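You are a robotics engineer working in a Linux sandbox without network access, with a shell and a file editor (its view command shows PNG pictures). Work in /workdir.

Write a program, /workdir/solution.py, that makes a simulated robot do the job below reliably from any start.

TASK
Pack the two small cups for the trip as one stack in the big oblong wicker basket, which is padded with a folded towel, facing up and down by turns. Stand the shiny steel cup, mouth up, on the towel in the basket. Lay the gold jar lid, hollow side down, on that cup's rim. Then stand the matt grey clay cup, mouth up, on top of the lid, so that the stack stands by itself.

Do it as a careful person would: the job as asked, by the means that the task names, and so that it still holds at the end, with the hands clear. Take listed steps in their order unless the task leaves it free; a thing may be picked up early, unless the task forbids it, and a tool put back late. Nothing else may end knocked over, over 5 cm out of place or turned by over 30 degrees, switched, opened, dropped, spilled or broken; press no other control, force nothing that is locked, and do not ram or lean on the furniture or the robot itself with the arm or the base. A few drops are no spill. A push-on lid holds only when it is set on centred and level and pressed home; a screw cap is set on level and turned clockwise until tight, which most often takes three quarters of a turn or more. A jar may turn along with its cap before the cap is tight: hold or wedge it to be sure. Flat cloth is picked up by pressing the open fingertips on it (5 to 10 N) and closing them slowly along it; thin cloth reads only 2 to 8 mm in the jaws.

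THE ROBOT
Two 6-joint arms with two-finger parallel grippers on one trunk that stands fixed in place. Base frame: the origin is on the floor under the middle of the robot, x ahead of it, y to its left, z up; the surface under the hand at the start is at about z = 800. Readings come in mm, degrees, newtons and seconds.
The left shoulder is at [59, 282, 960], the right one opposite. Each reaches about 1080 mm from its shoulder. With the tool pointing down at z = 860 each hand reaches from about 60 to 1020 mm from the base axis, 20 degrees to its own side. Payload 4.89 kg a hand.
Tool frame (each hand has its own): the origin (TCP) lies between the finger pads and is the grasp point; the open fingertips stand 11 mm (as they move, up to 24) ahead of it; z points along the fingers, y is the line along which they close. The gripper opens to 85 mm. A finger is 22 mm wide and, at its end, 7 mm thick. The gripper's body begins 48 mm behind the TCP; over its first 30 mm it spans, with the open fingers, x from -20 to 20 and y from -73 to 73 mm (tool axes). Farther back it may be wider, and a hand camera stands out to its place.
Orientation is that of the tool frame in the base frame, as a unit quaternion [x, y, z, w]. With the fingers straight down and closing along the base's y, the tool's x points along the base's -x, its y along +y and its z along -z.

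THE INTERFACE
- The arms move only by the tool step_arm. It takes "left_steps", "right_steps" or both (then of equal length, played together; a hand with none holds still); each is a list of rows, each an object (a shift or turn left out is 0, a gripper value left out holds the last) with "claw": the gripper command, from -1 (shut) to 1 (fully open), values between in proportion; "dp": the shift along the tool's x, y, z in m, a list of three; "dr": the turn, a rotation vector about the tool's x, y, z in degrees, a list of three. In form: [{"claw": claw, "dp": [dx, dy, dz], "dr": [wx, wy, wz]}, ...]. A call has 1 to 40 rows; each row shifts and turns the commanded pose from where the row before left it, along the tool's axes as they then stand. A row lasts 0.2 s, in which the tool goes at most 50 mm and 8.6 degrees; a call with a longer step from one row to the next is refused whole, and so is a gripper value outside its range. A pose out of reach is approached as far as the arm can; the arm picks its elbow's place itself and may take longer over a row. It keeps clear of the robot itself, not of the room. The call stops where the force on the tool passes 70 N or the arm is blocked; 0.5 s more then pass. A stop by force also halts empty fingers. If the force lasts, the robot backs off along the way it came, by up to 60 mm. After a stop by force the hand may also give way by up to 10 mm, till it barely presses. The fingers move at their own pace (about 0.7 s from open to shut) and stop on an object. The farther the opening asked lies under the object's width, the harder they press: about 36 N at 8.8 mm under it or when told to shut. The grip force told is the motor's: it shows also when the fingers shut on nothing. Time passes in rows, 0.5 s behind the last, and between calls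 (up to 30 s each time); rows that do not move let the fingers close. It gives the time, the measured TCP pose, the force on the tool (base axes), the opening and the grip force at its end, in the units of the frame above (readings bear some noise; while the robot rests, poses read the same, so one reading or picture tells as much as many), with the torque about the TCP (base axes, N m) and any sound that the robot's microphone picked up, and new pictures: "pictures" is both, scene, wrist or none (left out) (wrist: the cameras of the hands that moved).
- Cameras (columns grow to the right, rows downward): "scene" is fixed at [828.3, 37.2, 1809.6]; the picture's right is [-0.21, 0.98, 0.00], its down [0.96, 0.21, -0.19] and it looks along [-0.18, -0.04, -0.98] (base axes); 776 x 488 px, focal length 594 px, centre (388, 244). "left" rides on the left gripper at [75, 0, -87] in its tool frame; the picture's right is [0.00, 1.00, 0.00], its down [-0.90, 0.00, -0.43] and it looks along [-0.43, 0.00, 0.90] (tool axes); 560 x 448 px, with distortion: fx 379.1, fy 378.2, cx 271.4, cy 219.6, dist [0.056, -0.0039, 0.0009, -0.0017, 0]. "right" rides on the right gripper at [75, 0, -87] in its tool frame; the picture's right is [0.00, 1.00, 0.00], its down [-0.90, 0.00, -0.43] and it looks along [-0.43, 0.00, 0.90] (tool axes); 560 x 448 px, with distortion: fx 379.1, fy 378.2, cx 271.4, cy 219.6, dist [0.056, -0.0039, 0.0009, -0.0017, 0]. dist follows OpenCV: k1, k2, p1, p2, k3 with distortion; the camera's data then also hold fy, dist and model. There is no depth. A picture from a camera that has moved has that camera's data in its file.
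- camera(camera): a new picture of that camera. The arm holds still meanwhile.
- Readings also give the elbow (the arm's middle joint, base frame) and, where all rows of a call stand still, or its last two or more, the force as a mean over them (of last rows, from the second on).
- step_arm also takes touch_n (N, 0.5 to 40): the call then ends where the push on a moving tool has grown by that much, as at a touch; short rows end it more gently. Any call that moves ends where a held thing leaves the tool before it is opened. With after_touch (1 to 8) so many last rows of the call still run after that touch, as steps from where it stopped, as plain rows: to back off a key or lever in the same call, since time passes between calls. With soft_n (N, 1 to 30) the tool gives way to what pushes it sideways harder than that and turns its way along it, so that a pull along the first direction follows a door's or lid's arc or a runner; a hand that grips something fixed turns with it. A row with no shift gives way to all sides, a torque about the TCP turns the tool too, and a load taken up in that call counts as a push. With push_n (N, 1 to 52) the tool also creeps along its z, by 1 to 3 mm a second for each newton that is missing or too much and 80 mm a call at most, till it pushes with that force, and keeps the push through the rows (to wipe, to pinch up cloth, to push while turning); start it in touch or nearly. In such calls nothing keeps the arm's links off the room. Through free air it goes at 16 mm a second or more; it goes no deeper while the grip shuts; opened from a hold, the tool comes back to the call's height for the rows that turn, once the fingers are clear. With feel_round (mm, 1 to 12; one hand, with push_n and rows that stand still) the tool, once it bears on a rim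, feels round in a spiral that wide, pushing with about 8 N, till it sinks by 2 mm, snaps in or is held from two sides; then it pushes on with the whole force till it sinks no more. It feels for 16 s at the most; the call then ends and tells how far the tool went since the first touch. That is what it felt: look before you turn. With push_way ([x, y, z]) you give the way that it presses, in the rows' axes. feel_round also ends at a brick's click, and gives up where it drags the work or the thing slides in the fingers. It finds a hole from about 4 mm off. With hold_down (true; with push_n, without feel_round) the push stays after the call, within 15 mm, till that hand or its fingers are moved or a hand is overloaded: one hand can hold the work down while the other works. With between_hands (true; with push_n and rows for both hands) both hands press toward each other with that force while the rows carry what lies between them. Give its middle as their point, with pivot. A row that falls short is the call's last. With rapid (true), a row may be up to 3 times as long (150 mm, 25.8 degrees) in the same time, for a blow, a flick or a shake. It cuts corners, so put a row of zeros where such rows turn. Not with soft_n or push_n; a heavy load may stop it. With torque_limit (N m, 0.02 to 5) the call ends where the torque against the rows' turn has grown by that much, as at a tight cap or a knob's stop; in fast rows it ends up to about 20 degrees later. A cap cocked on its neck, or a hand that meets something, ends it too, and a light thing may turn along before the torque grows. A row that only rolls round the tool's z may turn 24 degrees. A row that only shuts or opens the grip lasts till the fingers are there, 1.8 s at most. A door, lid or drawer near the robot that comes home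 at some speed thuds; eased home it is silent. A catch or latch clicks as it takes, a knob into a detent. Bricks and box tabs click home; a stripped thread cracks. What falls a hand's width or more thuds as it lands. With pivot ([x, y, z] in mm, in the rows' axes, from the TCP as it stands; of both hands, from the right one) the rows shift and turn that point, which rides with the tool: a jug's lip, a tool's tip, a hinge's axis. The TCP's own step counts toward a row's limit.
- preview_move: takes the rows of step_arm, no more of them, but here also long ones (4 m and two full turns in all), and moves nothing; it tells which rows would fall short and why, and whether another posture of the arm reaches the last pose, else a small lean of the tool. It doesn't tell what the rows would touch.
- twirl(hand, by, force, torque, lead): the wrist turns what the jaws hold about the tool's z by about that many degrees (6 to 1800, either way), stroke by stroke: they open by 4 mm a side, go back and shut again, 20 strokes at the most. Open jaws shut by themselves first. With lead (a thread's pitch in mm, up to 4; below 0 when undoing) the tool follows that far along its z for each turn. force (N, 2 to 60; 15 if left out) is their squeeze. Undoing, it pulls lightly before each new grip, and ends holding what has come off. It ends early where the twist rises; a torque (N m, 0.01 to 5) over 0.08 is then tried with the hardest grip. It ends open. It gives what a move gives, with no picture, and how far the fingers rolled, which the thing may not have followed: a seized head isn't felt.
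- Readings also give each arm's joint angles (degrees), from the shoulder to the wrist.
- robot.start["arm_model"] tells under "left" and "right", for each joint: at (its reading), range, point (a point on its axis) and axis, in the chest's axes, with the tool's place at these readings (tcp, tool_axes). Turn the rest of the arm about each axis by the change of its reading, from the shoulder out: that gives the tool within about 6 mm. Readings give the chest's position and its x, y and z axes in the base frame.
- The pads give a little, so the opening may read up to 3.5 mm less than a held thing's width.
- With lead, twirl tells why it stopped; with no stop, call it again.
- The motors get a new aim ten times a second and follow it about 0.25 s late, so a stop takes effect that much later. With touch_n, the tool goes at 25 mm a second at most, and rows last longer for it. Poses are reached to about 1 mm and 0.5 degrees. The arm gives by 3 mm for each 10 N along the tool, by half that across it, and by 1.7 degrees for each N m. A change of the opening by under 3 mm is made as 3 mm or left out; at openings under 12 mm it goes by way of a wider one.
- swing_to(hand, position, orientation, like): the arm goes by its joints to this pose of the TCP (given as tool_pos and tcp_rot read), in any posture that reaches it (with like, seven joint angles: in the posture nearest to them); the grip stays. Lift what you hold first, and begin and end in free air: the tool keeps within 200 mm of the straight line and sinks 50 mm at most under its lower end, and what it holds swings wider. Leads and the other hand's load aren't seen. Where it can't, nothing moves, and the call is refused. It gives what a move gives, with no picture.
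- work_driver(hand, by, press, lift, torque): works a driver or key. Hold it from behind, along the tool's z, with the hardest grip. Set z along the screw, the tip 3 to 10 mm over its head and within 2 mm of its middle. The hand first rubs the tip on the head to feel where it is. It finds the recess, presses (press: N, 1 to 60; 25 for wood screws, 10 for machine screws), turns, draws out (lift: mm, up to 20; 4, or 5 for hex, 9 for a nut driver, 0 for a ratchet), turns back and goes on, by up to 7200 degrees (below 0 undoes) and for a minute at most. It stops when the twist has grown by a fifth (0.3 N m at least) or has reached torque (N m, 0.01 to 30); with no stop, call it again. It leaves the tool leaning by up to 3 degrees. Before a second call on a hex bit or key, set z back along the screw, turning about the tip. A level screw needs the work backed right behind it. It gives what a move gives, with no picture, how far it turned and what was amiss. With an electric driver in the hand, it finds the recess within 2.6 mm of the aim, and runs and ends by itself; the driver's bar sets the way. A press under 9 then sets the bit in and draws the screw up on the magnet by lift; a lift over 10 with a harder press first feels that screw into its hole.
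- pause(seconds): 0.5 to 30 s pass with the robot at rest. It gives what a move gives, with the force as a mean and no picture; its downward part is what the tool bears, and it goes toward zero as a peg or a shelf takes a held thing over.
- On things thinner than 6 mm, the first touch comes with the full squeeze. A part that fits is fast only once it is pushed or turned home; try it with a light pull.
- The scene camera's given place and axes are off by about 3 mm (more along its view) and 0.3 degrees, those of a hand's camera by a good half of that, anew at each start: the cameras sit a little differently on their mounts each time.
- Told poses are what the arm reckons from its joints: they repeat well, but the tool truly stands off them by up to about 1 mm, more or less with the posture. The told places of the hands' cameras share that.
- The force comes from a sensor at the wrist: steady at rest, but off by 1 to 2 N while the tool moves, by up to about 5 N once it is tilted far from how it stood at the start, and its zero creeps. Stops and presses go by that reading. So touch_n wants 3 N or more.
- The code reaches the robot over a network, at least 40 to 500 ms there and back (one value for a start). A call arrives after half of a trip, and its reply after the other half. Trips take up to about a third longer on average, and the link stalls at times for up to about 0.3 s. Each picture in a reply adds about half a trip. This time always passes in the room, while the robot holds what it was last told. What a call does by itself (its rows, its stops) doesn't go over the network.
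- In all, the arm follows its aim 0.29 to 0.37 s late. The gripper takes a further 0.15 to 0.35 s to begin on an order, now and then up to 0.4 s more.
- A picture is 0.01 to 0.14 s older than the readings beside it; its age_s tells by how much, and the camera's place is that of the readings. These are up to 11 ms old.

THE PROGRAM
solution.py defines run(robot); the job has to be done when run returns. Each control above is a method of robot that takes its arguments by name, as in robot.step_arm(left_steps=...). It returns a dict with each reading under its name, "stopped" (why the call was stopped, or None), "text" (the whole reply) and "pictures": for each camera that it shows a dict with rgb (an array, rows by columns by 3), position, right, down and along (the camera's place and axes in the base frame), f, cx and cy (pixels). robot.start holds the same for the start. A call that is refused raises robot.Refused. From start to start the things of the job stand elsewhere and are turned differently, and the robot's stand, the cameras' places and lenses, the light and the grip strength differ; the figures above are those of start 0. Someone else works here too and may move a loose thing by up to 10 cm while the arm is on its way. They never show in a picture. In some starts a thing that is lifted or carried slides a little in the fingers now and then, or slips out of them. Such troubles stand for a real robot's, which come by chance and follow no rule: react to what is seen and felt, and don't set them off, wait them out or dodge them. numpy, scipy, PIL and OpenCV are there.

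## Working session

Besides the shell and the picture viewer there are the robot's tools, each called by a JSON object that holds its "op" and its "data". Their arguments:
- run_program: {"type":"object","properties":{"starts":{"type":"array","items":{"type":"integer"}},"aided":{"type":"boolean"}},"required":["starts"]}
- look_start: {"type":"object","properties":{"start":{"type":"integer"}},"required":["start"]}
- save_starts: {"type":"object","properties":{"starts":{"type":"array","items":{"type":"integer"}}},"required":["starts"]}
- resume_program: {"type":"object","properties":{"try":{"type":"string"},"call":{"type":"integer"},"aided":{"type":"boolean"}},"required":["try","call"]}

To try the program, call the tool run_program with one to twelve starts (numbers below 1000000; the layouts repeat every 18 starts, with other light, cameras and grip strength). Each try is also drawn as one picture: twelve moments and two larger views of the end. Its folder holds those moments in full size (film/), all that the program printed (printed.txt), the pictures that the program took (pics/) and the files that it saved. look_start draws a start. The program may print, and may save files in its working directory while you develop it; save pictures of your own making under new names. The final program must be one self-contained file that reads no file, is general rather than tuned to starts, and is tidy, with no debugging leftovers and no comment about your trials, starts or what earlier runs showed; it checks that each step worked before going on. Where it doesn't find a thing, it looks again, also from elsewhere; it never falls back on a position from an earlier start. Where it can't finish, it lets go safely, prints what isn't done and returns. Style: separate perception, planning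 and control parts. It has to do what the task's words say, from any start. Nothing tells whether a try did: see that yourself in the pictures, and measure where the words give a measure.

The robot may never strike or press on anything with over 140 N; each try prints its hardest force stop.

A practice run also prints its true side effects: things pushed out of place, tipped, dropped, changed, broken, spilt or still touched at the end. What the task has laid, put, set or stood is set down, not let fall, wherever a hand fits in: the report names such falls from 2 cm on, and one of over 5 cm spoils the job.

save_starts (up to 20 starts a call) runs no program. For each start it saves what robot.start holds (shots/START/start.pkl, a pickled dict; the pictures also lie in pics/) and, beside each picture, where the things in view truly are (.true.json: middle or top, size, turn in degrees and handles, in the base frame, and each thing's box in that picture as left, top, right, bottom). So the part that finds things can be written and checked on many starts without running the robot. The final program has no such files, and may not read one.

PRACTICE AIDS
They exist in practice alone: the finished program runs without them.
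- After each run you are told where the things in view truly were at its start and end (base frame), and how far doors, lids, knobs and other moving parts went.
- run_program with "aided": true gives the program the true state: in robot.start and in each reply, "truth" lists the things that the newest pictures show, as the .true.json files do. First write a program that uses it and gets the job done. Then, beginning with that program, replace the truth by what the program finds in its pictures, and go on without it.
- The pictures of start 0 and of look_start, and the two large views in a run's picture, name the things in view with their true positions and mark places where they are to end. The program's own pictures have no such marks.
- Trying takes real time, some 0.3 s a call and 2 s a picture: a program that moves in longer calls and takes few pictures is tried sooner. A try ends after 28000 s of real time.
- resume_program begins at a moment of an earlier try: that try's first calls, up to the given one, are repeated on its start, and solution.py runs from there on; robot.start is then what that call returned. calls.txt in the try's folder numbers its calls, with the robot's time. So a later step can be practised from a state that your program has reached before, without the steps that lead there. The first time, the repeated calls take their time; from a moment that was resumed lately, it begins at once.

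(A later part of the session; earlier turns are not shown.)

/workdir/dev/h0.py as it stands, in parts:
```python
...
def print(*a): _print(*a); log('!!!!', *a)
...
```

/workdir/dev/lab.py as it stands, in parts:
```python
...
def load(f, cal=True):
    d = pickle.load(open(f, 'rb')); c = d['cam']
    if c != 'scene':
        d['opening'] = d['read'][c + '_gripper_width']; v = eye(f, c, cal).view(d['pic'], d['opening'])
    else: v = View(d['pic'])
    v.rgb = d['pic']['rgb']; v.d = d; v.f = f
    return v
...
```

{"op": "run_program", "data": {"starts": [22,23,24,25,26,27], "aided": true}}

```text
start 22: the program ran to its end; ended at 170 s after 112 calls; force stops 0; side effects: none; picture: runs/013_start22/film.png
truly, at the start (base frame, mm): dosing cup middle [900.0, -100.0, 830.0], turned 0.0 degrees; folded tea towel middle [850.0, 180.0, 816.0], turned 0.0 degrees; lid middle [800.0, -80.0, 807.0], turned 0.0 degrees; unfired clay cup middle [900.0, -200.0, 828.0], turned 0.0 degrees; banding wheel head middle [607.0, 220.0, 885.0], turned to -0.0 degrees (shut 0.0, open 360.0); card reader middle [670.0, -233.0, 827.0], turned 90.0 degrees; stapler arm middle [520.0, -369.0, 841.0], turned to -0.0 degrees (shut 0.0, open 9.0); card reader five key middle [711.0, -233.0, 831.0], slid to -0.0 (shut 0.0, open 2.0); stapler middle [520.0, -370.0, 816.0], turned 90.0 degrees; tape dispenser middle [620.0, -370.0, 836.0], turned 95.0 degrees; sheet of wrapping paper middle [590.0, -100.0, 800.0], its own corners [[713.0, -196.0, 800.0], [706.0, 4.0, 800.0], [467.0, -4.0, 801.0], [474.0, -204.0, 800.0]], 100% lying open; card reader enter key middle [743.0, -216.0, 825.0], slid to -0.0 (shut 0.0, open 2.0); card reader cancel key middle [743.0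, -249.0, 825.0], slid to -0.0 (shut 0.0, open 2.0); banding wheel middle [600.0, 220.0, 830.0], turned 90.0 degrees; slip brush middle [503.0, 80.0, 804.0], turned 0.0 degrees; plain terracotta pot middle [550.0, 380.0, 846.0], turned 0.0 degrees
truly, at the end (base frame, mm): dosing cup middle [848.0, 185.0, 855.0], turned -23.0 degrees; folded tea towel middle [850.0, 180.0, 816.0], turned 0.0 degrees; lid middle [848.0, 195.0, 892.0], turned -51.0 degrees; unfired clay cup middle [848.0, 195.0, 926.0], turned 37.0 degrees; spare jar lid middle [520.0, 520.0, 872.0], turned -90.0 degrees; stapler arm middle [520.0, -369.0, 841.0], turned to -0.0 degrees (shut 0.0, open 9.0); plain terracotta pot middle [550.0, 380.0, 846.0], turned 0.0 degrees; stapler middle [520.0, -370.0, 816.0], turned 90.0 degrees; spare jar middle [520.0, 520.0, 837.0], turned -90.0 degrees; banding wheel head middle [607.0, 220.0, 885.0], turned to -0.0 degrees (shut 0.0, open 360.0); tape dispenser middle [620.0, -370.0, 836.0], turned 95.0 degrees; seed bead jar lid middle [540.0, 620.0, 872.0], turned -90.0 degrees; seed bead jar middle [540.0, 620.0, 837.0], turned -90.0 degrees; cone of red wool middle [740.0, 420.0, 865.0], turned 0.0 degrees; banding wheel middle [600.0, 220.0, 830.0], turned 90.0 degrees; card reader middle [670.0, -233.0, 827.0], turned 90.0 degrees
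truly, parts that move: banding wheel head turns from 0 (shut) to 360 (open) degrees: -0 at the start, -0 to -0 on the way, -0 at the end; stapler arm turns from 0 (shut) to 9 (open) degrees: -0 at the start, -0 to -0 on the way, -0 at the end; card reader five key slides from 0 (shut) to 2 (open) mm: -0 at the start, -0 to -0 on the way, -0 at the end; card reader enter key slides from 0 (shut) to 2 (open) mm: -0 at the start, -0 to -0 on the way, -0 at the end; card reader cancel key slides from 0 (shut) to 2 (open) mm: -0 at the start, -0 to -0 on the way, -0 at the end; calculator 8 key slides from 0 (shut) to 3 (open) mm: -0 at the start, -0 to -0 on the way, -0 at the end; calculator 9 key slides from 0 (shut) to 3 (open) mm: -0 at the start, -0 to -0 on the way, -0 at the end; calculator 7 key slides from 0 (shut) to 3 (open) mm: -0 at the start, -0 to -0 on the way, -0 at the end
done

start 23: the program ran to its end; ended at 220 s after 113 calls; force stops 0; side effects: none; picture: runs/013_start23/film.png
truly, at the start (base frame, mm): dosing cup middle [900.0, -100.0, 830.0], turned 0.0 degrees; folded tea towel middle [850.0, 180.0, 816.0], turned 0.0 degrees; lid middle [800.0, -80.0, 807.0], turned 0.0 degrees; unfired clay cup middle [900.0, -200.0, 828.0], turned 0.0 degrees; banding wheel head middle [607.0, 220.0, 885.0], turned to -0.0 degrees (shut 0.0, open 360.0); slip brush middle [503.0, 80.0, 804.0], turned 0.0 degrees; banding wheel middle [600.0, 220.0, 830.0], turned 90.0 degrees; white slip tin middle [700.0, 0.0, 809.0], turned 0.0 degrees; tape dispenser middle [620.0, -370.0, 836.0], turned 95.0 degrees; stapler arm middle [520.0, -369.0, 841.0], turned to -0.0 degrees (shut 0.0, open 9.0); plain terracotta pot middle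 [550.0, 380.0, 846.0], turned 0.0 degrees; card reader five key middle [711.0, -233.0, 831.0], slid to -0.0 (shut 0.0, open 2.0); card reader middle [670.0, -233.0, 827.0], turned 90.0 degrees; sheet of wrapping paper middle [590.0, -100.0, 800.0], its own corners [[713.0, -196.0, 800.0], [706.0, 4.0, 800.0], [467.0, -4.0, 801.0], [474.0, -204.0, 800.0]], 100% lying open; card reader cancel key middle [743.0, -249.0, 825.0], slid to -0.0 (shut 0.0, open 2.0); stapler middle [520.0, -370.0, 816.0], turned 90.0 degrees
truly, at the end (base frame, mm): dosing cup middle [848.0, 186.0, 855.0], turned -23.0 degrees; folded tea towel middle [850.0, 180.0, 816.0], turned 0.0 degrees; lid middle [849.0, 195.0, 892.0], turned -51.0 degrees; unfired clay cup middle [849.0, 196.0, 926.0], turned 36.0 degrees; spare jar lid middle [520.0, 520.0, 872.0], turned -90.0 degrees; stapler arm middle [520.0, -369.0, 841.0], turned to -0.0 degrees (shut 0.0, open 9.0); plain terracotta pot middle [550.0, 380.0, 846.0], turned 0.0 degrees; stapler middle [520.0, -370.0, 816.0], turned 90.0 degrees; spare jar middle [520.0, 520.0, 837.0], turned -90.0 degrees; banding wheel head middle [607.0, 220.0, 885.0], turned to -0.0 degrees (shut 0.0, open 360.0); tape dispenser middle [620.0, -370.0, 836.0], turned 95.0 degrees; cone of red wool middle [740.0, 420.0, 865.0], turned 0.0 degrees; banding wheel middle [600.0, 220.0, 830.0], turned 90.0 degrees; card reader middle [670.0, -233.0, 827.0], turned 90.0 degrees; yarn core middle [720.0, 540.0, 842.0], turned 0.0 degrees; card reader five key middle [711.0, -233.0, 831.0], slid to -0.0 (shut 0.0, open 2.0)
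truly, parts that move: banding wheel head turns from 0 (shut) to 360 (open) degrees: -0 at the start, -0 to -0 on the way, -0 at the end; stapler arm turns from 0 (shut) to 9 (open) degrees: -0 at the start, -0 to -0 on the way, -0 at the end; card reader five key slides from 0 (shut) to 2 (open) mm: -0 at the start, -0 to -0 on the way, -0 at the end; card reader cancel key slides from 0 (shut) to 2 (open) mm: -0 at the start, -0 to -0 on the way, -0 at the end; card reader enter key slides from 0 (shut) to 2 (open) mm: -0 at the start, -0 to -0 on the way, -0 at the end; calculator 7 key slides from 0 (shut) to 3 (open) mm: -0 at the start, -0 to -0 on the way, -0 at the end; calculator 8 key slides from 0 (shut) to 3 (open) mm: -0 at the start, -0 to -0 on the way, -0 at the end; calculator 9 key slides from 0 (shut) to 3 (open) mm: -0 at the start, -0 to -0 on the way, -0 at the end
done

start 24: the program ran to its end; ended at 220 s after 145 calls; force stops 0; side effects: none; picture: runs/013_start24/film.png
truly, at the start (base frame, mm): dosing cup middle [900.0, -50.0, 830.0], turned 0.0 degrees; folded tea towel middle [850.0, 230.0, 816.0], turned 0.0 degrees; lid middle [800.0, -30.0, 807.0], turned 0.0 degrees; unfired clay cup middle [900.0, -150.0, 828.0], turned 0.0 degrees; banding wheel head middle [607.0, 270.0, 885.0], turned to -0.0 degrees (shut 0.0, open 360.0); banding wheel middle [600.0, 270.0, 830.0], turned 90.0 degrees; slip brush middle [503.0, 130.0, 804.0], turned 0.0 degrees; stapler arm middle [520.0, -319.0, 841.0], turned to -0.0 degrees (shut 0.0, open 9.0); plain terracotta pot middle [550.0, 430.0, 846.0], turned 0.0 degrees; stapler middle [520.0, -320.0, 816.0], turned 90.0 degrees; card reader middle [670.0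, -183.0, 827.0], turned 90.0 degrees; tape dispenser middle [620.0, -320.0, 836.0], turned 95.0 degrees; white slip tin middle [700.0, 50.0, 809.0], turned 0.0 degrees; card reader five key middle [711.0, -183.0, 831.0], slid to -0.0 (shut 0.0, open 2.0); sheet of wrapping paper middle [590.0, -50.0, 800.0], its own corners [[713.0, -146.0, 800.0], [706.0, 54.0, 800.0], [467.0, 46.0, 801.0], [474.0, -154.0, 800.0]], 100% lying open; card reader cancel key middle [743.0, -199.0, 825.0], slid to -0.0 (shut 0.0, open 2.0)
truly, at the end (base frame, mm): dosing cup middle [848.0, 229.0, 855.0], turned 31.0 degrees; folded tea towel middle [850.0, 230.0, 816.0], turned 0.0 degrees; lid middle [848.0, 239.0, 892.0], turned -51.0 degrees; unfired clay cup middle [848.0, 240.0, 926.0], turned 36.0 degrees; plain terracotta pot middle [550.0, 430.0, 846.0], turned 0.0 degrees; stapler arm middle [520.0, -319.0, 841.0], turned to -0.0 degrees (shut 0.0, open 9.0); banding wheel head middle [607.0, 270.0, 885.0], turned to -0.0 degrees (shut 0.0, open 360.0); spare jar lid middle [520.0, 570.0, 872.0], turned -90.0 degrees; stapler middle [520.0, -320.0, 816.0], turned 90.0 degrees; spare jar middle [520.0, 570.0, 837.0], turned -90.0 degrees; tape dispenser middle [620.0, -320.0, 836.0], turned 95.0 degrees; banding wheel middle [600.0, 270.0, 830.0], turned 90.0 degrees; cone of red wool middle [740.0, 470.0, 865.0], turned 0.0 degrees; seed bead jar middle [540.0, 670.0, 837.0], turned -90.0 degrees; card reader middle [670.0, -183.0, 827.0], turned 90.0 degrees; yarn core middle [720.0, 590.0, 842.0], turned 0.0 degrees
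truly, parts that move: banding wheel head turns from 0 (shut) to 360 (open) degrees: -0 at the start, -0 to -0 on the way, -0 at the end; stapler arm turns from 0 (shut) to 9 (open) degrees: -0 at the start, -0 to -0 on the way, -0 at the end; card reader five key slides from 0 (shut) to 2 (open) mm: -0 at the start, -0 to -0 on the way, -0 at the end; card reader cancel key slides from 0 (shut) to 2 (open) mm: -0 at the start, -0 to -0 on the way, -0 at the end; card reader enter key slides from 0 (shut) to 2 (open) mm: -0 at the start, -0 to -0 on the way, -0 at the end; calculator 7 key slides from 0 (shut) to 3 (open) mm: -0 at the start, -0 to -0 on the way, -0 at the end; calculator 8 key slides from 0 (shut) to 3 (open) mm: -0 at the start, -0 to -0 on the way, -0 at the end; calculator 4 key slides from 0 (shut) to 3 (open) mm: -0 at the start, -0 to -0 on the way, -0 at the end
Setback: the steel cup is no longer where it was seen
done

start 25: the program ran to its end; ended at 211 s after 137 calls; force stops 0; side effects: none; picture: runs/013_start25/film.png
truly, at the start (base frame, mm): dosing cup middle [950.0, -100.0, 830.0], turned 0.0 degrees; folded tea towel middle [900.0, 180.0, 816.0], turned 0.0 degrees; lid middle [850.0, -80.0, 807.0], turned 0.0 degrees; unfired clay cup middle [950.0, -200.0, 828.0], turned 0.0 degrees; banding wheel head middle [657.0, 220.0, 885.0], turned to -0.0 degrees (shut 0.0, open 360.0); banding wheel middle [650.0, 220.0, 830.0], turned 90.0 degrees; plain terracotta pot middle [600.0, 380.0, 846.0], turned 0.0 degrees; slip brush middle [553.0, 80.0, 804.0], turned 0.0 degrees; stapler arm middle [570.0, -369.0, 841.0], turned to -0.0 degrees (shut 0.0, open 9.0); stapler middle [570.0, -370.0,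 816.0], turned 90.0 degrees; tape dispenser middle [670.0, -370.0, 836.0], turned 95.0 degrees; card reader middle [720.0, -233.0, 827.0], turned 90.0 degrees; spare jar lid middle [570.0, 520.0, 872.0], turned -90.0 degrees; card reader five key middle [761.0, -233.0, 831.0], slid to -0.0 (shut 0.0, open 2.0); spare jar middle [570.0, 520.0, 837.0], turned -90.0 degrees; sheet of wrapping paper middle [640.0, -100.0, 800.0], its own corners [[763.0, -196.0, 800.0], [756.0, 4.0, 800.0], [517.0, -4.0, 801.0], [524.0, -204.0, 800.0]], 100% lying open
truly, at the end (base frame, mm): dosing cup middle [897.0, 183.0, 855.0], turned -7.0 degrees; folded tea towel middle [900.0, 180.0, 816.0], turned 0.0 degrees; lid middle [896.0, 193.0, 892.0], turned -22.0 degrees; unfired clay cup middle [896.0, 196.0, 926.0], turned 36.0 degrees; spare jar lid middle [570.0, 520.0, 872.0], turned -90.0 degrees; stapler arm middle [570.0, -369.0, 841.0], turned to -0.0 degrees (shut 0.0, open 9.0); plain terracotta pot middle [600.0, 380.0, 846.0], turned 0.0 degrees; spare jar middle [570.0, 520.0, 837.0], turned -90.0 degrees; stapler middle [570.0, -370.0, 816.0], turned 90.0 degrees; banding wheel head middle [657.0, 220.0, 885.0], turned to -0.0 degrees (shut 0.0, open 360.0); seed bead jar lid middle [590.0, 620.0, 872.0], turned -90.0 degrees; tape dispenser middle [670.0, -370.0, 836.0], turned 95.0 degrees; seed bead jar middle [590.0, 620.0, 837.0], turned -90.0 degrees; banding wheel middle [650.0, 220.0, 830.0], turned 90.0 degrees; card reader middle [720.0, -233.0, 827.0], turned 90.0 degrees; cone of red wool middle [790.0, 420.0, 865.0], turned 0.0 degrees
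truly, parts that move: banding wheel head turns from 0 (shut) to 360 (open) degrees: -0 at the start, -0 to -0 on the way, -0 at the end; stapler arm turns from 0 (shut) to 9 (open) degrees: -0 at the start, -0 to -0 on the way, -0 at the end; card reader five key slides from 0 (shut) to 2 (open) mm: -0 at the start, -0 to -0 on the way, -0 at the end; card reader cancel key slides from 0 (shut) to 2 (open) mm: -0 at the start, -0 to -0 on the way, -0 at the end; card reader enter key slides from 0 (shut) to 2 (open) mm: -0 at the start, -0 to -0 on the way, -0 at the end; calculator 8 key slides from 0 (shut) to 3 (open) mm: -0 at the start, -0 to -0 on the way, -0 at the end; calculator 9 key slides from 0 (shut) to 3 (open) mm: -0 at the start, -0 to -0 on the way, -0 at the end; calculator 7 key slides from 0 (shut) to 3 (open) mm: -0 at the start, -0 to -0 on the way, -0 at the end
done

start 26: the program ran to its end; ended at 270 s after 137 calls; force stops 0; side effects: none; picture: runs/013_start26/film.png
truly, at the start (base frame, mm): dosing cup middle [950.0, -150.0, 830.0], turned 0.0 degrees; folded tea towel middle [900.0, 130.0, 816.0], turned 0.0 degrees; lid middle [850.0, -130.0, 807.0], turned 0.0 degrees; unfired clay cup middle [950.0, -250.0, 828.0], turned 0.0 degrees; banding wheel head middle [657.0, 170.0, 885.0], turned to -0.0 degrees (shut 0.0, open 360.0); plain terracotta pot middle [600.0, 330.0, 846.0], turned 0.0 degrees; banding wheel middle [650.0, 170.0, 830.0], turned 90.0 degrees; slip brush middle [553.0, 30.0, 804.0], turned 0.0 degrees; stapler arm middle [570.0, -419.0, 841.0], turned to -0.0 degrees (shut 0.0, open 9.0); card reader middle [720.0, -283.0, 827.0], turned 90.0 degrees; card reader five key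 middle [761.0, -283.0, 831.0], slid to -0.0 (shut 0.0, open 2.0); tape dispenser middle [670.0, -420.0, 836.0], turned 95.0 degrees; stapler middle [570.0, -420.0, 816.0], turned 90.0 degrees; card reader cancel key middle [793.0, -299.0, 825.0], slid to -0.0 (shut 0.0, open 2.0); card reader enter key middle [793.0, -266.0, 825.0], slid to -0.0 (shut 0.0, open 2.0); spare jar lid middle [570.0, 470.0, 872.0], turned -90.0 degrees
truly, at the end (base frame, mm): dosing cup middle [897.0, 137.0, 855.0], turned -5.0 degrees; folded tea towel middle [900.0, 130.0, 816.0], turned 0.0 degrees; lid middle [895.0, 148.0, 892.0], turned -22.0 degrees; unfired clay cup middle [895.0, 149.0, 926.0], turned 24.0 degrees; spare jar lid middle [570.0, 470.0, 872.0], turned -90.0 degrees; stapler arm middle [570.0, -419.0, 841.0], turned to -0.0 degrees (shut 0.0, open 9.0); spare jar middle [570.0, 470.0, 837.0], turned -90.0 degrees; plain terracotta pot middle [600.0, 330.0, 846.0], turned 0.0 degrees; seed bead jar lid middle [590.0, 570.0, 872.0], turned -90.0 degrees; stapler middle [570.0, -420.0, 816.0], turned 90.0 degrees; seed bead jar middle [590.0, 570.0, 837.0], turned -90.0 degrees; tape dispenser middle [670.0, -420.0, 836.0], turned 95.0 degrees; banding wheel head middle [657.0, 170.0, 885.0], turned to -0.0 degrees (shut 0.0, open 360.0); card reader middle [720.0, -283.0, 827.0], turned 90.0 degrees; cone of red wool middle [790.0, 370.0, 865.0], turned 0.0 degrees; yarn core middle [770.0, 490.0, 842.0], turned 0.0 degrees
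truly, parts that move: banding wheel head turns from 0 (shut) to 360 (open) degrees: -0 at the start, -0 to -0 on the way, -0 at the end; stapler arm turns from 0 (shut) to 9 (open) degrees: -0 at the start, -0 to -0 on the way, -0 at the end; card reader five key slides from 0 (shut) to 2 (open) mm: -0 at the start, -0 to -0 on the way, -0 at the end; card reader cancel key slides from 0 (shut) to 2 (open) mm: -0 at the start, -0 to -0 on the way, -0 at the end; card reader enter key slides from 0 (shut) to 2 (open) mm: -0 at the start, -0 to -0 on the way, -0 at the end; calculator clear key slides from 0 (shut) to 3 (open) mm: -0 at the start, -0 to -0 on the way, -0 at the end; calculator 9 key slides from 0 (shut) to 3 (open) mm: -0 at the start, -0 to -0 on the way, -0 at the end; calculator 8 key slides from 0 (shut) to 3 (open) mm: -0 at the start, -0 to -0 on the way, -0 at the end
done

start 27: the program ran to its end; ended at 288 s after 165 calls; force stops 0; side effects: none; picture: runs/013_start27/film.png
truly, at the start (base frame, mm): dosing cup middle [950.0, -150.0, 830.0], turned 0.0 degrees; folded tea towel middle [900.0, 130.0, 816.0], turned 0.0 degrees; lid middle [850.0, -130.0, 807.0], turned 0.0 degrees; unfired clay cup middle [950.0, -250.0, 828.0], turned 0.0 degrees; banding wheel head middle [657.0, 170.0, 885.0], turned to -0.0 degrees (shut 0.0, open 360.0); stapler arm middle [570.0, -419.0, 841.0], turned to -0.0 degrees (shut 0.0, open 9.0); card reader middle [720.0, -283.0, 827.0], turned 90.0 degrees; stapler middle [570.0, -420.0, 816.0], turned 90.0 degrees; banding wheel middle [650.0, 170.0, 830.0], turned 90.0 degrees; sheet of wrapping paper middle [640.0, -150.0, 800.0], its own corners [[763.0, -246.0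, 800.0], [756.0, -46.0, 800.0], [517.0, -54.0, 801.0], [524.0, -254.0, 800.0]], 100% lying open; plain terracotta pot middle [600.0, 330.0, 846.0], turned 0.0 degrees; card reader five key middle [761.0, -283.0, 831.0], slid to -0.0 (shut 0.0, open 2.0); tape dispenser middle [670.0, -420.0, 836.0], turned 95.0 degrees; slip brush middle [553.0, 30.0, 804.0], turned 0.0 degrees; card reader enter key middle [793.0, -266.0, 825.0], slid to -0.0 (shut 0.0, open 2.0); card reader cancel key middle [793.0, -299.0, 825.0], slid to -0.0 (shut 0.0, open 2.0)
truly, at the end (base frame, mm): dosing cup middle [896.0, 136.0, 855.0], turned 12.0 degrees; folded tea towel middle [900.0, 130.0, 816.0], turned 0.0 degrees; lid middle [894.0, 147.0, 892.0], turned -19.0 degrees; unfired clay cup middle [894.0, 147.0, 926.0], turned 25.0 degrees; spare jar lid middle [570.0, 470.0, 872.0], turned -90.0 degrees; stapler arm middle [570.0, -419.0, 841.0], turned to -0.0 degrees (shut 0.0, open 9.0); spare jar middle [570.0, 470.0, 837.0], turned -90.0 degrees; plain terracotta pot middle [600.0, 330.0, 846.0], turned 0.0 degrees; seed bead jar lid middle [590.0, 570.0, 872.0], turned -90.0 degrees; stapler middle [570.0, -420.0, 816.0], turned 90.0 degrees; seed bead jar middle [590.0, 570.0, 837.0], turned -90.0 degrees; tape dispenser middle [670.0, -420.0, 836.0], turned 95.0 degrees; banding wheel head middle [657.0, 170.0, 885.0], turned to -0.0 degrees (shut 0.0, open 360.0); card reader middle [720.0, -283.0, 827.0], turned 90.0 degrees; cone of red wool middle [790.0, 370.0, 865.0], turned 0.0 degrees; yarn core middle [770.0, 490.0, 842.0], turned 0.0 degrees
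truly, parts that move: banding wheel head turns from 0 (shut) to 360 (open) degrees: -0 at the start, -0 to -0 on the way, -0 at the end; stapler arm turns from 0 (shut) to 9 (open) degrees: -0 at the start, -0 to -0 on the way, -0 at the end; card reader five key slides from 0 (shut) to 2 (open) mm: -0 at the start, -0 to -0 on the way, -0 at the end; card reader enter key slides from 0 (shut) to 2 (open) mm: -0 at the start, -0 to -0 on the way, -0 at the end; card reader cancel key slides from 0 (shut) to 2 (open) mm: -0 at the start, -0 to -0 on the way, -0 at the end; calculator clear key slides from 0 (shut) to 3 (open) mm: -0 at the start, -0 to -0 on the way, -0 at the end; calculator 9 key slides from 0 (shut) to 3 (open) mm: -0 at the start, -0 to -0 on the way, -0 at the end; calculator 8 key slides from 0 (shut) to 3 (open) mm: -0 at the start, -0 to -0 on the way, -0 at the end
Setback: the steel cup is no longer where it was seen
Setback: the steel cup slipped from the left hand
done
```

View /workdir/runs/013_start27/film.png

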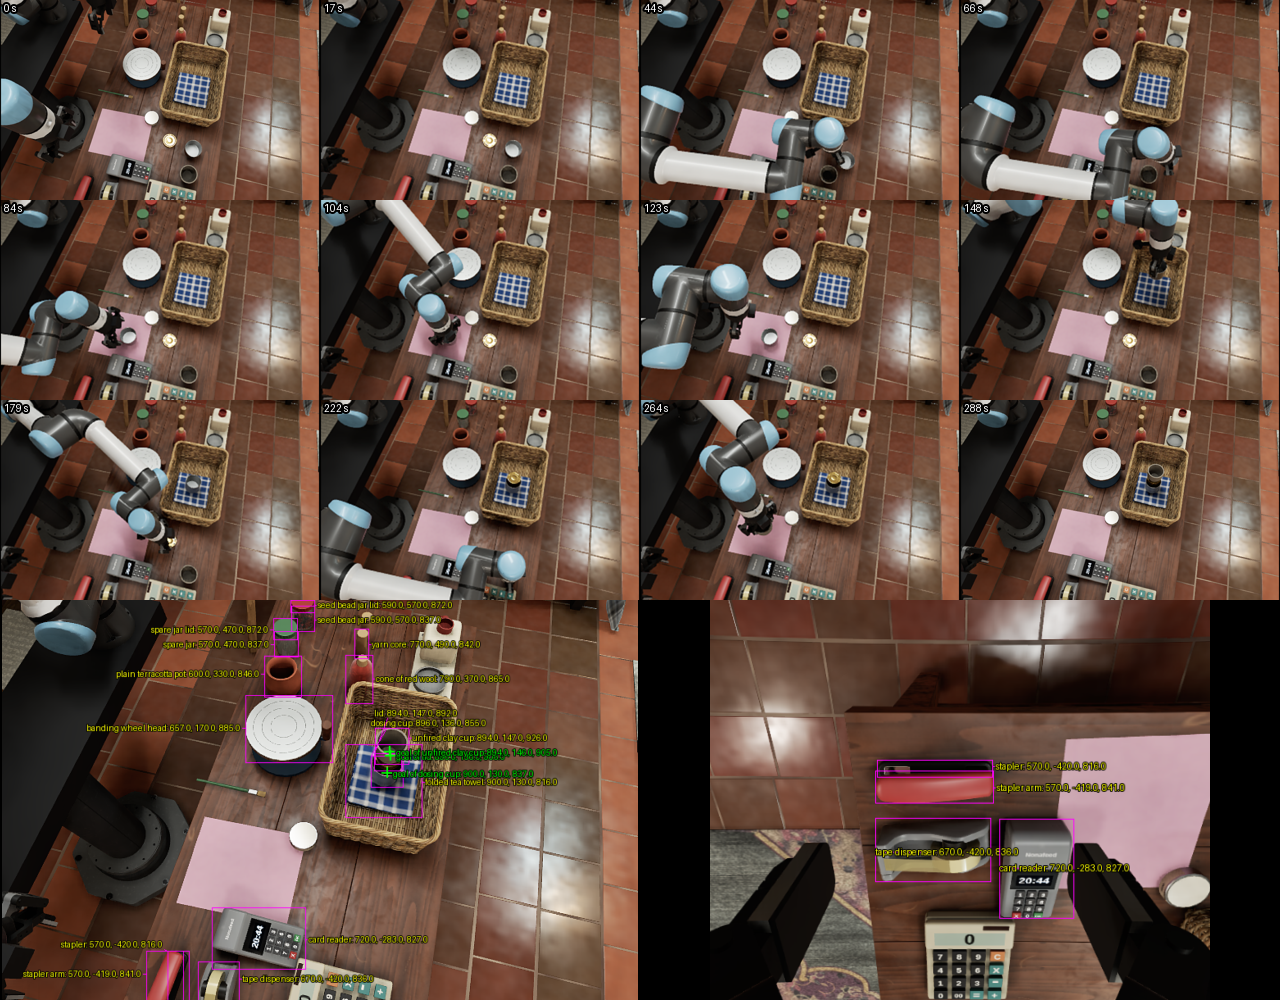

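```bash
cd /workdir && grep -v '^   [0-9]' runs/013_start27/log.txt | cut -c1-190 | sed -n 9,60p; python3 - <<'E'
import pickle,glob
f=sorted(glob.glob('/workdir/runs/007_start2/042*'))
print(f)
d=pickle.load(open(f[0],'rb')); print(d['truth'].get('unfired clay cup'))
E
```

```text
     D [150. 147.] 90 [ 4. -6. -0.] 0.89
     D [150. 147.] 175 [ 30. -19.  -5.] 0.09
     D PLAN <steel [ 947.7 -150.   859. ] t0@39 s1.30> right take h39 p10 c19 put h12 p10 c10 <steel [ 680. -150.  860.] t0@0 s1.00> False
   LOOK 9 pick [('dosing', [1007.0, -184.0, 830.0], 0), ('lid', [850.0, -130.0, 807.0], 0), ('unfire', [950.0, -250.0, 828.0], 0)]
     D <steel [ 955.4 -140.   862. ] t0@99 s0.18> 1.00
!!!! Setback: the steel cup is no longer where it was seen
   LOOK 10 seek [('dosing', [1007.0, -184.0, 830.0], 0), ('lid', [850.0, -130.0, 807.0], 0), ('unfire', [950.0, -250.0, 828.0], 0)]
     D PLAN <steel [1004.3 -184.7  860.5] t0@-140 s1.33> right take h16 p20 c30 put h11 p20 c20 <steel [ 680. -160.  860.] t0@0 s1.00> False
   LOOK 11 pick [('dosing', [1007.0, -184.0, 830.0], 0), ('lid', [850.0, -130.0, 807.0], 0), ('unfire', [950.0, -250.0, 828.0], 0)]
     D <steel [1006.1 -184.5  859.5] t0@-17 s1.31> 1.00
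   LOOK 12 pick [('dosing', [1007.0, -184.0, 830.0], 0), ('lid', [850.0, -130.0, 807.0], 0), ('unfire', [950.0, -250.0, 828.0], 0)]
     D <steel [1006.9 -183.9  859.5] t0@11 s1.29> 1.00
   LOOK 13 pick [('dosing', [1007.0, -184.0, 830.0], 0), ('lid', [850.0, -130.0, 807.0], 0), ('unfire', [950.0, -250.0, 828.0], 0)]
     D <steel [1006.1 -183.9  860.4] t0@-68 s1.39> 1.00
   LOOK 14 look-at-load [('dosing', [680.0, -160.0, 910.0], 1), ('lid', [850.0, -130.0, 807.0], 0), ('unfire', [950.0, -250.0, 828.0], 0)]
     D <steel [ 679.2 -160.1  939.4] t1@-179 s1.25> 0.64
   LOOK 15 look-at-load [('dosing', [680.0, -160.0, 855.0], 1), ('lid', [850.0, -130.0, 807.0], 0), ('unfire', [950.0, -250.0, 828.0], 0)]
     D <steel [ 680.6 -160.   885. ] t1@-171 s1.27> 0.67
   LOOK 16 look-at-load [('dosing', [680.0, -160.0, 831.0], 0), ('lid', [850.0, -130.0, 807.0], 0), ('unfire', [950.0, -250.0, 828.0], 0)]
     D <steel [ 681.5 -160.4  859.8] t1@-168 s1.28> 0.64
   LOOK 17 put-down [('dosing', [680.0, -160.0, 830.0], 0), ('lid', [850.0, -130.0, 807.0], 0), ('unfire', [950.0, -250.0, 828.0], 0)]
     D <steel [ 679.8 -160.9  860.1] t0@96 s1.36> 1.00
     D PLAN <steel [ 679.8 -160.9  860.1] t0@96 s1.36> left take h-34 p5 c5 put h-10 p5 c7 <steel [896.5 136.  885. ] t0@0 s1.00> True
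   LOOK 18 pick [('dosing', [680.0, -160.0, 830.0], 0), ('lid', [850.0, -130.0, 807.0], 0), ('unfire', [950.0, -250.0, 828.0], 0)]
     D <steel [ 678.9 -162.   861.1] t0@107 s1.34> 1.00
   LOOK 19 pick [('dosing', [680.0, -160.0, 830.0], 0), ('lid', [850.0, -130.0, 807.0], 0), ('unfire', [950.0, -250.0, 828.0], 0)]
     D <steel [ 678.6 -161.6  860.9] t0@139 s1.41> 1.00
   LOOK 20 pick [('dosing', [680.0, -160.0, 830.0], 0), ('lid', [850.0, -130.0, 807.0], 0), ('unfire', [950.0, -250.0, 828.0], 0)]
     D <steel [ 680.  -161.2  861.6] t0@130 s1.62> 0.94
!!!! Setback: the steel cup slipped from the left hand
   LOOK 21 check-stack [('dosing', [686.0, -163.0, 830.0], 0), ('lid', [850.0, -130.0, 807.0], 0), ('unfire', [950.0, -250.0, 828.0], 0)]
     D 0.44 0.00
   LOOK 22 seek [('dosing', [686.0, -163.0, 830.0], 0), ('lid', [850.0, -130.0, 807.0], 0), ('unfire', [950.0, -250.0, 828.0], 0)]
     D PLAN <steel [ 686.2 -164.9  860.7] t0@50 s1.29> left take h-34 p5 c5 put h-10 p5 c7 <steel [896.5 136.  885. ] t0@0 s1.00> True
   LOOK 23 pick [('dosing', [686.0, -163.0, 830.0], 0), ('lid', [850.0, -130.0, 807.0], 0), ('unfire', [950.0, -250.0, 828.0], 0)]
     D <steel [ 685.9 -162.2  860.6] t0@-69 s1.35> 1.00
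   LOOK 24 pick [('dosing', [686.0, -163.0, 830.0], 0), ('lid', [850.0, -130.0, 807.0], 0), ('unfire', [950.0, -250.0, 828.0], 0)]
     D <steel [ 685.6 -161.9  861. ] t0@-96 s1.42> 1.00
   LOOK 25 pick [('dosing', [686.0, -163.0, 830.0], 0), ('lid', [850.0, -130.0, 807.0], 0), ('unfire', [950.0, -250.0, 828.0], 0)]
     D <steel [ 686.8 -162.6  860.8] t0@-96 s1.62> 1.00
   LOOK 26 look-at-load [('dosing', [898.0, 136.0, 981.0], 0), ('lid', [850.0, -130.0, 807.0], 0), ('unfire', [950.0, -250.0, 828.0], 0)]
     D <steel [ 898.4  135.7 1011.3] t0@117 s1.48> 0.67
     D 0.43 0.00
   LOOK 27 look-at-load [('dosing', [896.0, 136.0, 880.0], 0), ('lid', [850.0, -130.0, 807.0], 0), ('unfire', [950.0, -250.0, 828.0], 0)]
     D <steel [896.1 136.2 910.4] t0@95 s1.52> 0.67
   LOOK 28 look-at-load [('dosing', [896.0, 136.0, 855.0], 0), ('lid', [850.0, -130.0, 807.0], 0), ('unfire', [950.0, -250.0, 828.0], 0)]
     D <steel [895.1 136.8 885. ] t1@72 s1.35> 0.67
   LOOK 29 stack-up [('dosing', [896.0, 136.0, 855.0], 0), ('lid', [850.0, -130.0, 807.0], 0), ('unfire', [950.0, -250.0, 828.0], 0)]
     D <steel [895.5 136.1 884.6] t0@73 s1.35> 1.00
     D PUT <steel [896.5 136.  885. ] t0@0 s1.00> <steel [895.5 136.1 884.6] t0@73 s1.35> 
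     D PLAN <gold  [ 849.4 -132.   814.7] t0@-173 s1.11> left take h13 p20 c44 put h-9 p20 c20 <gold  [895.5 145.5 898.6] t0@0 s1.00> True
   LOOK 30 pick [('dosing', [896.0, 136.0, 855.0], 0), ('lid', [850.0, -130.0, 807.0], 0), ('unfire', [950.0, -250.0, 828.0], 0)]
['/workdir/runs/007_start2/042_right_lost.pkl']
{'name': 'unfired clay cup', 'centre': [878.0, -170.0, 831.0], 'size': [68.0, 65.0, 55.0], 'yaw': 55.0, 'tilt': 87, 'foot_top_z': [787.0, 875.0]}
```

```bash
cd /workdir && ls runs; for d in runs/00[1-9]_start0 runs/00[5-9]_start1; do [ -d $d ] && { echo "== $d"; head -c 900 $d/printed.txt; }; done 2>/dev/null | cut -c1-200 | head -120
```

```text
002_start0
003_start0
004_start0
004_start8
005_start0
006_start0
007_start1
007_start12
007_start2
007_start3
007_start4
007_start6
007_start8
007_start9
008_start0
009_start0
010_start10
010_start11
010_start13
010_start14
010_start15
010_start16
010_start17
010_start18
010_start5
010_start7
011_start19
011_start20
011_start21
012_start20
013_start22
013_start23
013_start24
013_start25
013_start26
013_start27
== runs/002_start0
<class 'list'> [{'name': 'dosing cup', 'centre': [850.0, -50.0, 830.0], 'size': [68.0, 66.0, 60.0], 'yaw': 0.0, 'tilt': 0, 'foot_top_z': [800.0, 860.0]}, {'name': 'folded tea towel', 'centre': [800.0,
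move right [750. -30. 950.] -> [750.0, -31.3, 950.5] F [0.1, -0.1, 0.0] w 85.1 stop None t 3.7
clock: 3.7
left_tool_pos: [602.7, 282.3, 1055.9]
left_tcp_rot: [0.0, 1.0, 0.0, 0.0]
left_force: [0.2, -0.3, 0.3]
left_moment: [0.04, 0.03, -0.01]
left_gripper_width: 85.1
left_grip_force: 0.0
left_joint angles: [0.4, 8.1, 0.0, 94.0, 102.2, 90.0, 0.4]
left_elbow: [120.1, 412.7, 1380.9]
right_tool_pos: [750.0, -31.3, 950.5]
right_tcp_rot: [-0.173, 0.985, -0.001, 0.002]
right_force: [0.1, -0.1, 0.0]
right_moment: [0.02, 0.02, 0.02]
right_gripper_width: 85.1
right_grip_force: 0.1
right_jo== runs/003_start0
move right [750. -30. 900.] -> [749.9, -29.9, 899.5] F [-0.2, -0.8, 0.4] w 85.1 stop None t 2.9
grip right 72 -> 72.4 0.1 [-0.4, -0.3, 0.2] None
move right [750. -30. 824.] -> [749.3, -30.2, 823.7] F [0.5, 0.1, 1.0] w 72.4 stop None t 5.9
move right [750. -30. 824.] -> [750.3, -29.9, 824.0] F [0.2, 0.0, 0.5] w 72.4 stop None t 6.9
grip right 55 -> 60.7 17.5 [0.3, -0.1, 0.1] None
move right [750. -30. 900.] -> [750.2, -30.1, 899.9] F [0.1, -0.2, -0.7] w 60.7 stop None t 10.9
move right [850. -50. 900.] -> [849.7, -49.9, 900.1] F [-0.5, -0.3, 0.1] w 60.7 stop None t 12.3
   TRUE lid ([850.0, -50.0, 882.0], 1, [874.0, 889.0])
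===== 20 0 0
move right [850. -50. 888.] -> [850.0, -49.9, 887.6] F [-0.3, 0.0, 0.5] w 60.7 stop None t 13.6
move right [850. -50. 888.] -> [850.0, -50.0, 887.4] F [-0.1, -0.2, 0.7] w 60.7 stop None t 14.6
move right [850. -50. 865.] -> [849.8, -50.1, 878.9] F [0.5, -0== runs/004_start0
###### dosing cup
grip right 85 -> 85.1 0.1 [0.1, 0.1, 0.1] None
move right [850. -50. 930.] -> [849.6, -49.0, 930.3] F [0.1, 0.1, -0.4] w 85.1 stop None t 4.5
   TRUE dosing cup ([850.0, -50.0, 830.0], 0, [800.0, 860.0])
move right [850. -50. 850.] -> [850.5, -50.3, 850.1] F [0.4, 0.3, -0.2] w 85.1 stop None t 6.8
   TRUE dosing cup ([912.0, -46.0, 830.0], 0, [800.0, 860.0])
!!!! MOVED dosing cup [850. -50. 830.] [912. -46. 830.] at down
move right [850. -50. 950.] -> [849.8, -50.6, 950.0] F [0.0, 0.4, -0.9] w 85.1 stop None t 8.4
grip right 85 -> 85.1 0.0 [-0.4, 0.6, -0.9] None
move right [912. -46. 930.] -> [912.0, -45.9, 930.1] F [-0.8, 0.6, -0.3] w 85.1 stop None t 11.0
   TRUE dosing cup ([912.0, -46.0, 830.0], 0, [800.0, 860.0])
move right [912. -46. 850.] -> [911.9, -45.9, 849.9] F [0.0, 0.6, 0.0] w 85.1 stop None t 13.2
   TRUE dosing cup ([912.0, -46.0, 830.0], 0, [800.0, 860.0== runs/005_start0
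yaw 0 d 11 real 11.1 lid [ 0. 11. 37.] tilt 1 cup [850. -50. 830.]
yaw 0 d 9 real 8.3 lid [ 0.  8. 37.] tilt 0 cup [850. -50. 830.]
yaw 0 d 8 real 7.5 lid [ 0.  8. 37.] tilt 0 cup [850. -50. 830.]
yaw 0 d 7 real 7.6 lid [ 0.  8. 37.] tilt 0 cup [850. -50. 830.]
yaw 0 d 6 real 6.3 lid [-1.  6. 37.] tilt 0 cup [850. -50. 830.]
yaw 0 d 5 real 5.2 lid [-1.  5. 37.] tilt 0 cup [850. -50. 830.]
yaw 0 d 4 real 3.7 lid [ 0.  4. 37.] tilt 0 cup [850. -50. 830.]
yaw 0 d 3 real 2.9 lid [ 0.  3. 37.] tilt 0 cup [850. -50. 830.]
yaw 6.4 d 11 real 10.6 lid [-1. 11. 37.] tilt 0 cup [850. -50. 830.]
yaw 6.4 d 9 real 9.7 lid [-1. 10. 37.] tilt 0 cup [850. -50. 830.]
yaw 6.4 d 8 real 7.5 lid [ 0.  8. 37.] tilt 0 cup [850. -50. 830.]
yaw 6.4 d 7 real 7.3 lid [ 0.  7. 37.] tilt 0 cup [850. -50. 830.]
yaw 6.4 d 6 real 6.3 lid [ 0.  6. 37.] tilt 0 cup [850. -50. 830.]
yaw 6.4 d 5 real 5.0 lid [ 0.  5. 37.] ti== runs/006_start0
lid d 6.2
e 3 real 2.8 z 919.8 lid [-1.  7. 37.] 0 clay [-1.  9. 72.] 0
e 5 real 4.7 z 920.0 lid [-1.  7. 37.] 0 clay [-1. 11. 72.] 0
e 7 real 7.6 z 920.1 lid [-1.  7. 37.] 0 clay [-2. 14. 72.] 0
e 9 real 8.8 z 920.6 lid [-1.  7. 37.] 0 clay [-2. 15. 72.] 0
e 11 real 10.8 z 920.8 lid [-1.  7. 37.] 0 clay [-2. 17. 72.] 0
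e 1 real 1.0 z 921.0 lid [-1.  7. 37.] 0 clay [ 0.  7. 72.] 0
e 0 real 0.2 z 921.5 lid [-1.  7. 37.] 0 clay [ 0.  6. 72.] 0
e -1 real -0.7 z 921.9 lid [-1.  7. 37.] 0 clay [ 0.  6. 72.] 0
e -2 real -2.1 z 922.0 lid [-1.  7. 37.] 3 clay [ 1.  2. 72.] 3
e -3 real -3.1 z 922.5 lid [-1.  7. 37.] 2 clay [ 1.  1. 71.] 2
e -4 real -4.0 z 922.5 lid [-1.  7. 37.] 3 clay [ 1.  0. 71.] 3
e -5 real -4.6 z 922.8 lid [-1.  7. 37.] 2 clay [ 1.  0. 71.] 2
e -6 real -5.6 z 923.2 lid [-1.  7. 37.] 2 clay [ 1. -1. 71.] 2
== runs/008_start0
cup 21 lid 4 8.5/8.6:0 6.9/7.1:0 6.8/0.0:34
cup 6 lid 78 10.2/1.4:60
cup 25 lid 67 11.6/1.0:69
cup 24 lid 0 13.5/1.0:76
cup 2 lid 70 12.9/1.0:76
cup 1 lid 3 11.0/1.0:78
cup 18 lid 85 12.3/1.0:78
cup 7 lid 74 12.0/0.0:78
cup 24 lid 65 10.8/0.0:78
cup 21 lid 61 12.0/0.0:83
cup 19 lid 84 11.6/0.0:83
cup 5 lid 7 11.8/0.0:83
cup 14 lid 15 13.4/1.4:83
cup 11 lid 77 11.9/1.0:83
cup 17 lid 83 11.7/0.0:85
cup 11 lid 76 12.3/1.0:85
== runs/009_start0
c5 l12 13:1 ok 4.1 tip 3.1:9
c22 l60 13:1 ok 6.1 tip 5.1:40
c22 l24 13:1 ok 2.7 tip 2.0:18
c21 l27 13:1 ok 5.6 tip 4.1:13
c19 l57 13:1 ok 4.7 tip 3.8:17
c25 l71 13:1 ok 7.1 tip 6.1:8
c20 l15 13:1 ok 4.7 tip 4.0:14
c18 l24 13:2 ok 4.0 tip 2.7:17
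c20 l67 13:1 ok 7.0 tip 5.8:8
c0 l75 13:1 ok 4.5 tip 4.5:23
c13 l12 13:1 ok 5.0 tip 4.0:38
c24 l60 13:1 ok 5.0 tip 3.6:21
c5 l67 13:1 ok 5.8 tip 4.9:13
c21 l68 13:1 ok 2.0 tip 2.2:17
c23 l60 13:1 ok 6.0 tip 4.8:15
c3 l81 13:1 ok 9.9 tip 8.0:36
c1 l3 13:1 ok 3.4 tip 1.7:24
c9 l4 13:1 ok 6.2 tip 5.3:10
c17 l32 13:1 ok 10.1 tip 8.1:36
c10 l69 13:1 ok 4.5 tip 2.7:21
c17 l24 13:1 ok 3.6 tip 3.1:13
c13 l57 13:1 ok 2.7 tip 1.9:27
== runs/007_start1
```

```bash
cd /workdir && grep -E "TRUE|=====" runs/003_start0/printed.txt | cut -c1-120 | head -40; echo; cat runs/005_start0/printed.txt | cut -c1-80 | sed -n '15,60p'; echo; tail -n +23 runs/009_start0/printed.txt | cut -c1-100 | head -30
```

```text
   TRUE lid ([850.0, -50.0, 882.0], 1, [874.0, 889.0])
===== 20 0 0
===== 20 1 0
===== 20 2 0
===== 20 3 0
===== 20 -1 0
===== 20 -2 0
===== 20 -3 0
===== 20 0 1
===== 20 0 2
===== 20 0 -1
===== 20 0 -2
===== 26 0 0
===== 32 0 0
===== 38 0 0
   TRUE lid ([850.0, -50.0, 867.0], 0, [860.0, 874.0])
   TRUE dosing cup ([850.0, -50.0, 830.0], 0, [800.0, 860.0])
   TRUE lid ([849.0, -50.0, 864.0], 13, [849.0, 879.0])
   TRUE dosing cup ([850.0, -50.0, 830.0], 0, [800.0, 860.0])
   TRUE lid ([849.0, -50.0, 864.0], 13, [849.0, 879.0])
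   TRUE dosing cup ([850.0, -50.0, 830.0], 0, [800.0, 860.0])
   TRUE unfired clay cup ([849.0, -49.0, 908.0], 0, [881.0, 936.0])
   TRUE lid ([850.0, -50.0, 860.0], 3, [851.0, 869.0])
   TRUE dosing cup ([850.0, -50.0, 830.0], 0, [800.0, 860.0])
   TRUE unfired clay cup ([845.0, -50.0, 894.0], 3, [865.0, 924.0])
   TRUE lid ([850.0, -50.0, 860.0], 3, [851.0, 869.0])
   TRUE dosing cup ([850.0, -50.0, 830.0], 0, [800.0, 860.0])
   TRUE unfired clay cup ([845.0, -50.0, 894.0], 3, [865.0, 924.0])

yaw 6.4 d 4 real 3.7 lid [ 0.  4. 37.] tilt 0 cup [850. -50. 830.]
yaw 6.4 d 3 real 3.2 lid [ 0.  3. 37.] tilt 0 cup [850. -50. 830.]
yaw 12.9 d 11 real 11.1 lid [-3. 11. 37.] tilt 1 cup [850. -50. 830.]
yaw 12.9 d 9 real 9.5 lid [-3.  9. 37.] tilt 0 cup [850. -50. 830.]
yaw 12.9 d 8 real 8.1 lid [-3.  8. 37.] tilt 0 cup [850. -50. 830.]
yaw 12.9 d 7 real 7.1 lid [-2.  7. 37.] tilt 0 cup [850. -50. 830.]
yaw 12.9 d 6 real 6.2 lid [-2.  6. 37.] tilt 0 cup [850. -50. 830.]
yaw 12.9 d 5 real 4.9 lid [-3.  5. 37.] tilt 0 cup [850. -50. 830.]
yaw 12.9 d 4 real 4.0 lid [-1.  4. 37.] tilt 0 cup [850. -50. 830.]
yaw 12.9 d 3 real 2.8 lid [ 0.  1. 34.] tilt 35 cup [850. -50. 830.]
yaw 19.3 d 11 real 10.9 lid [ 2. -5. 33.] tilt 78 cup [852. -55. 830.]
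```

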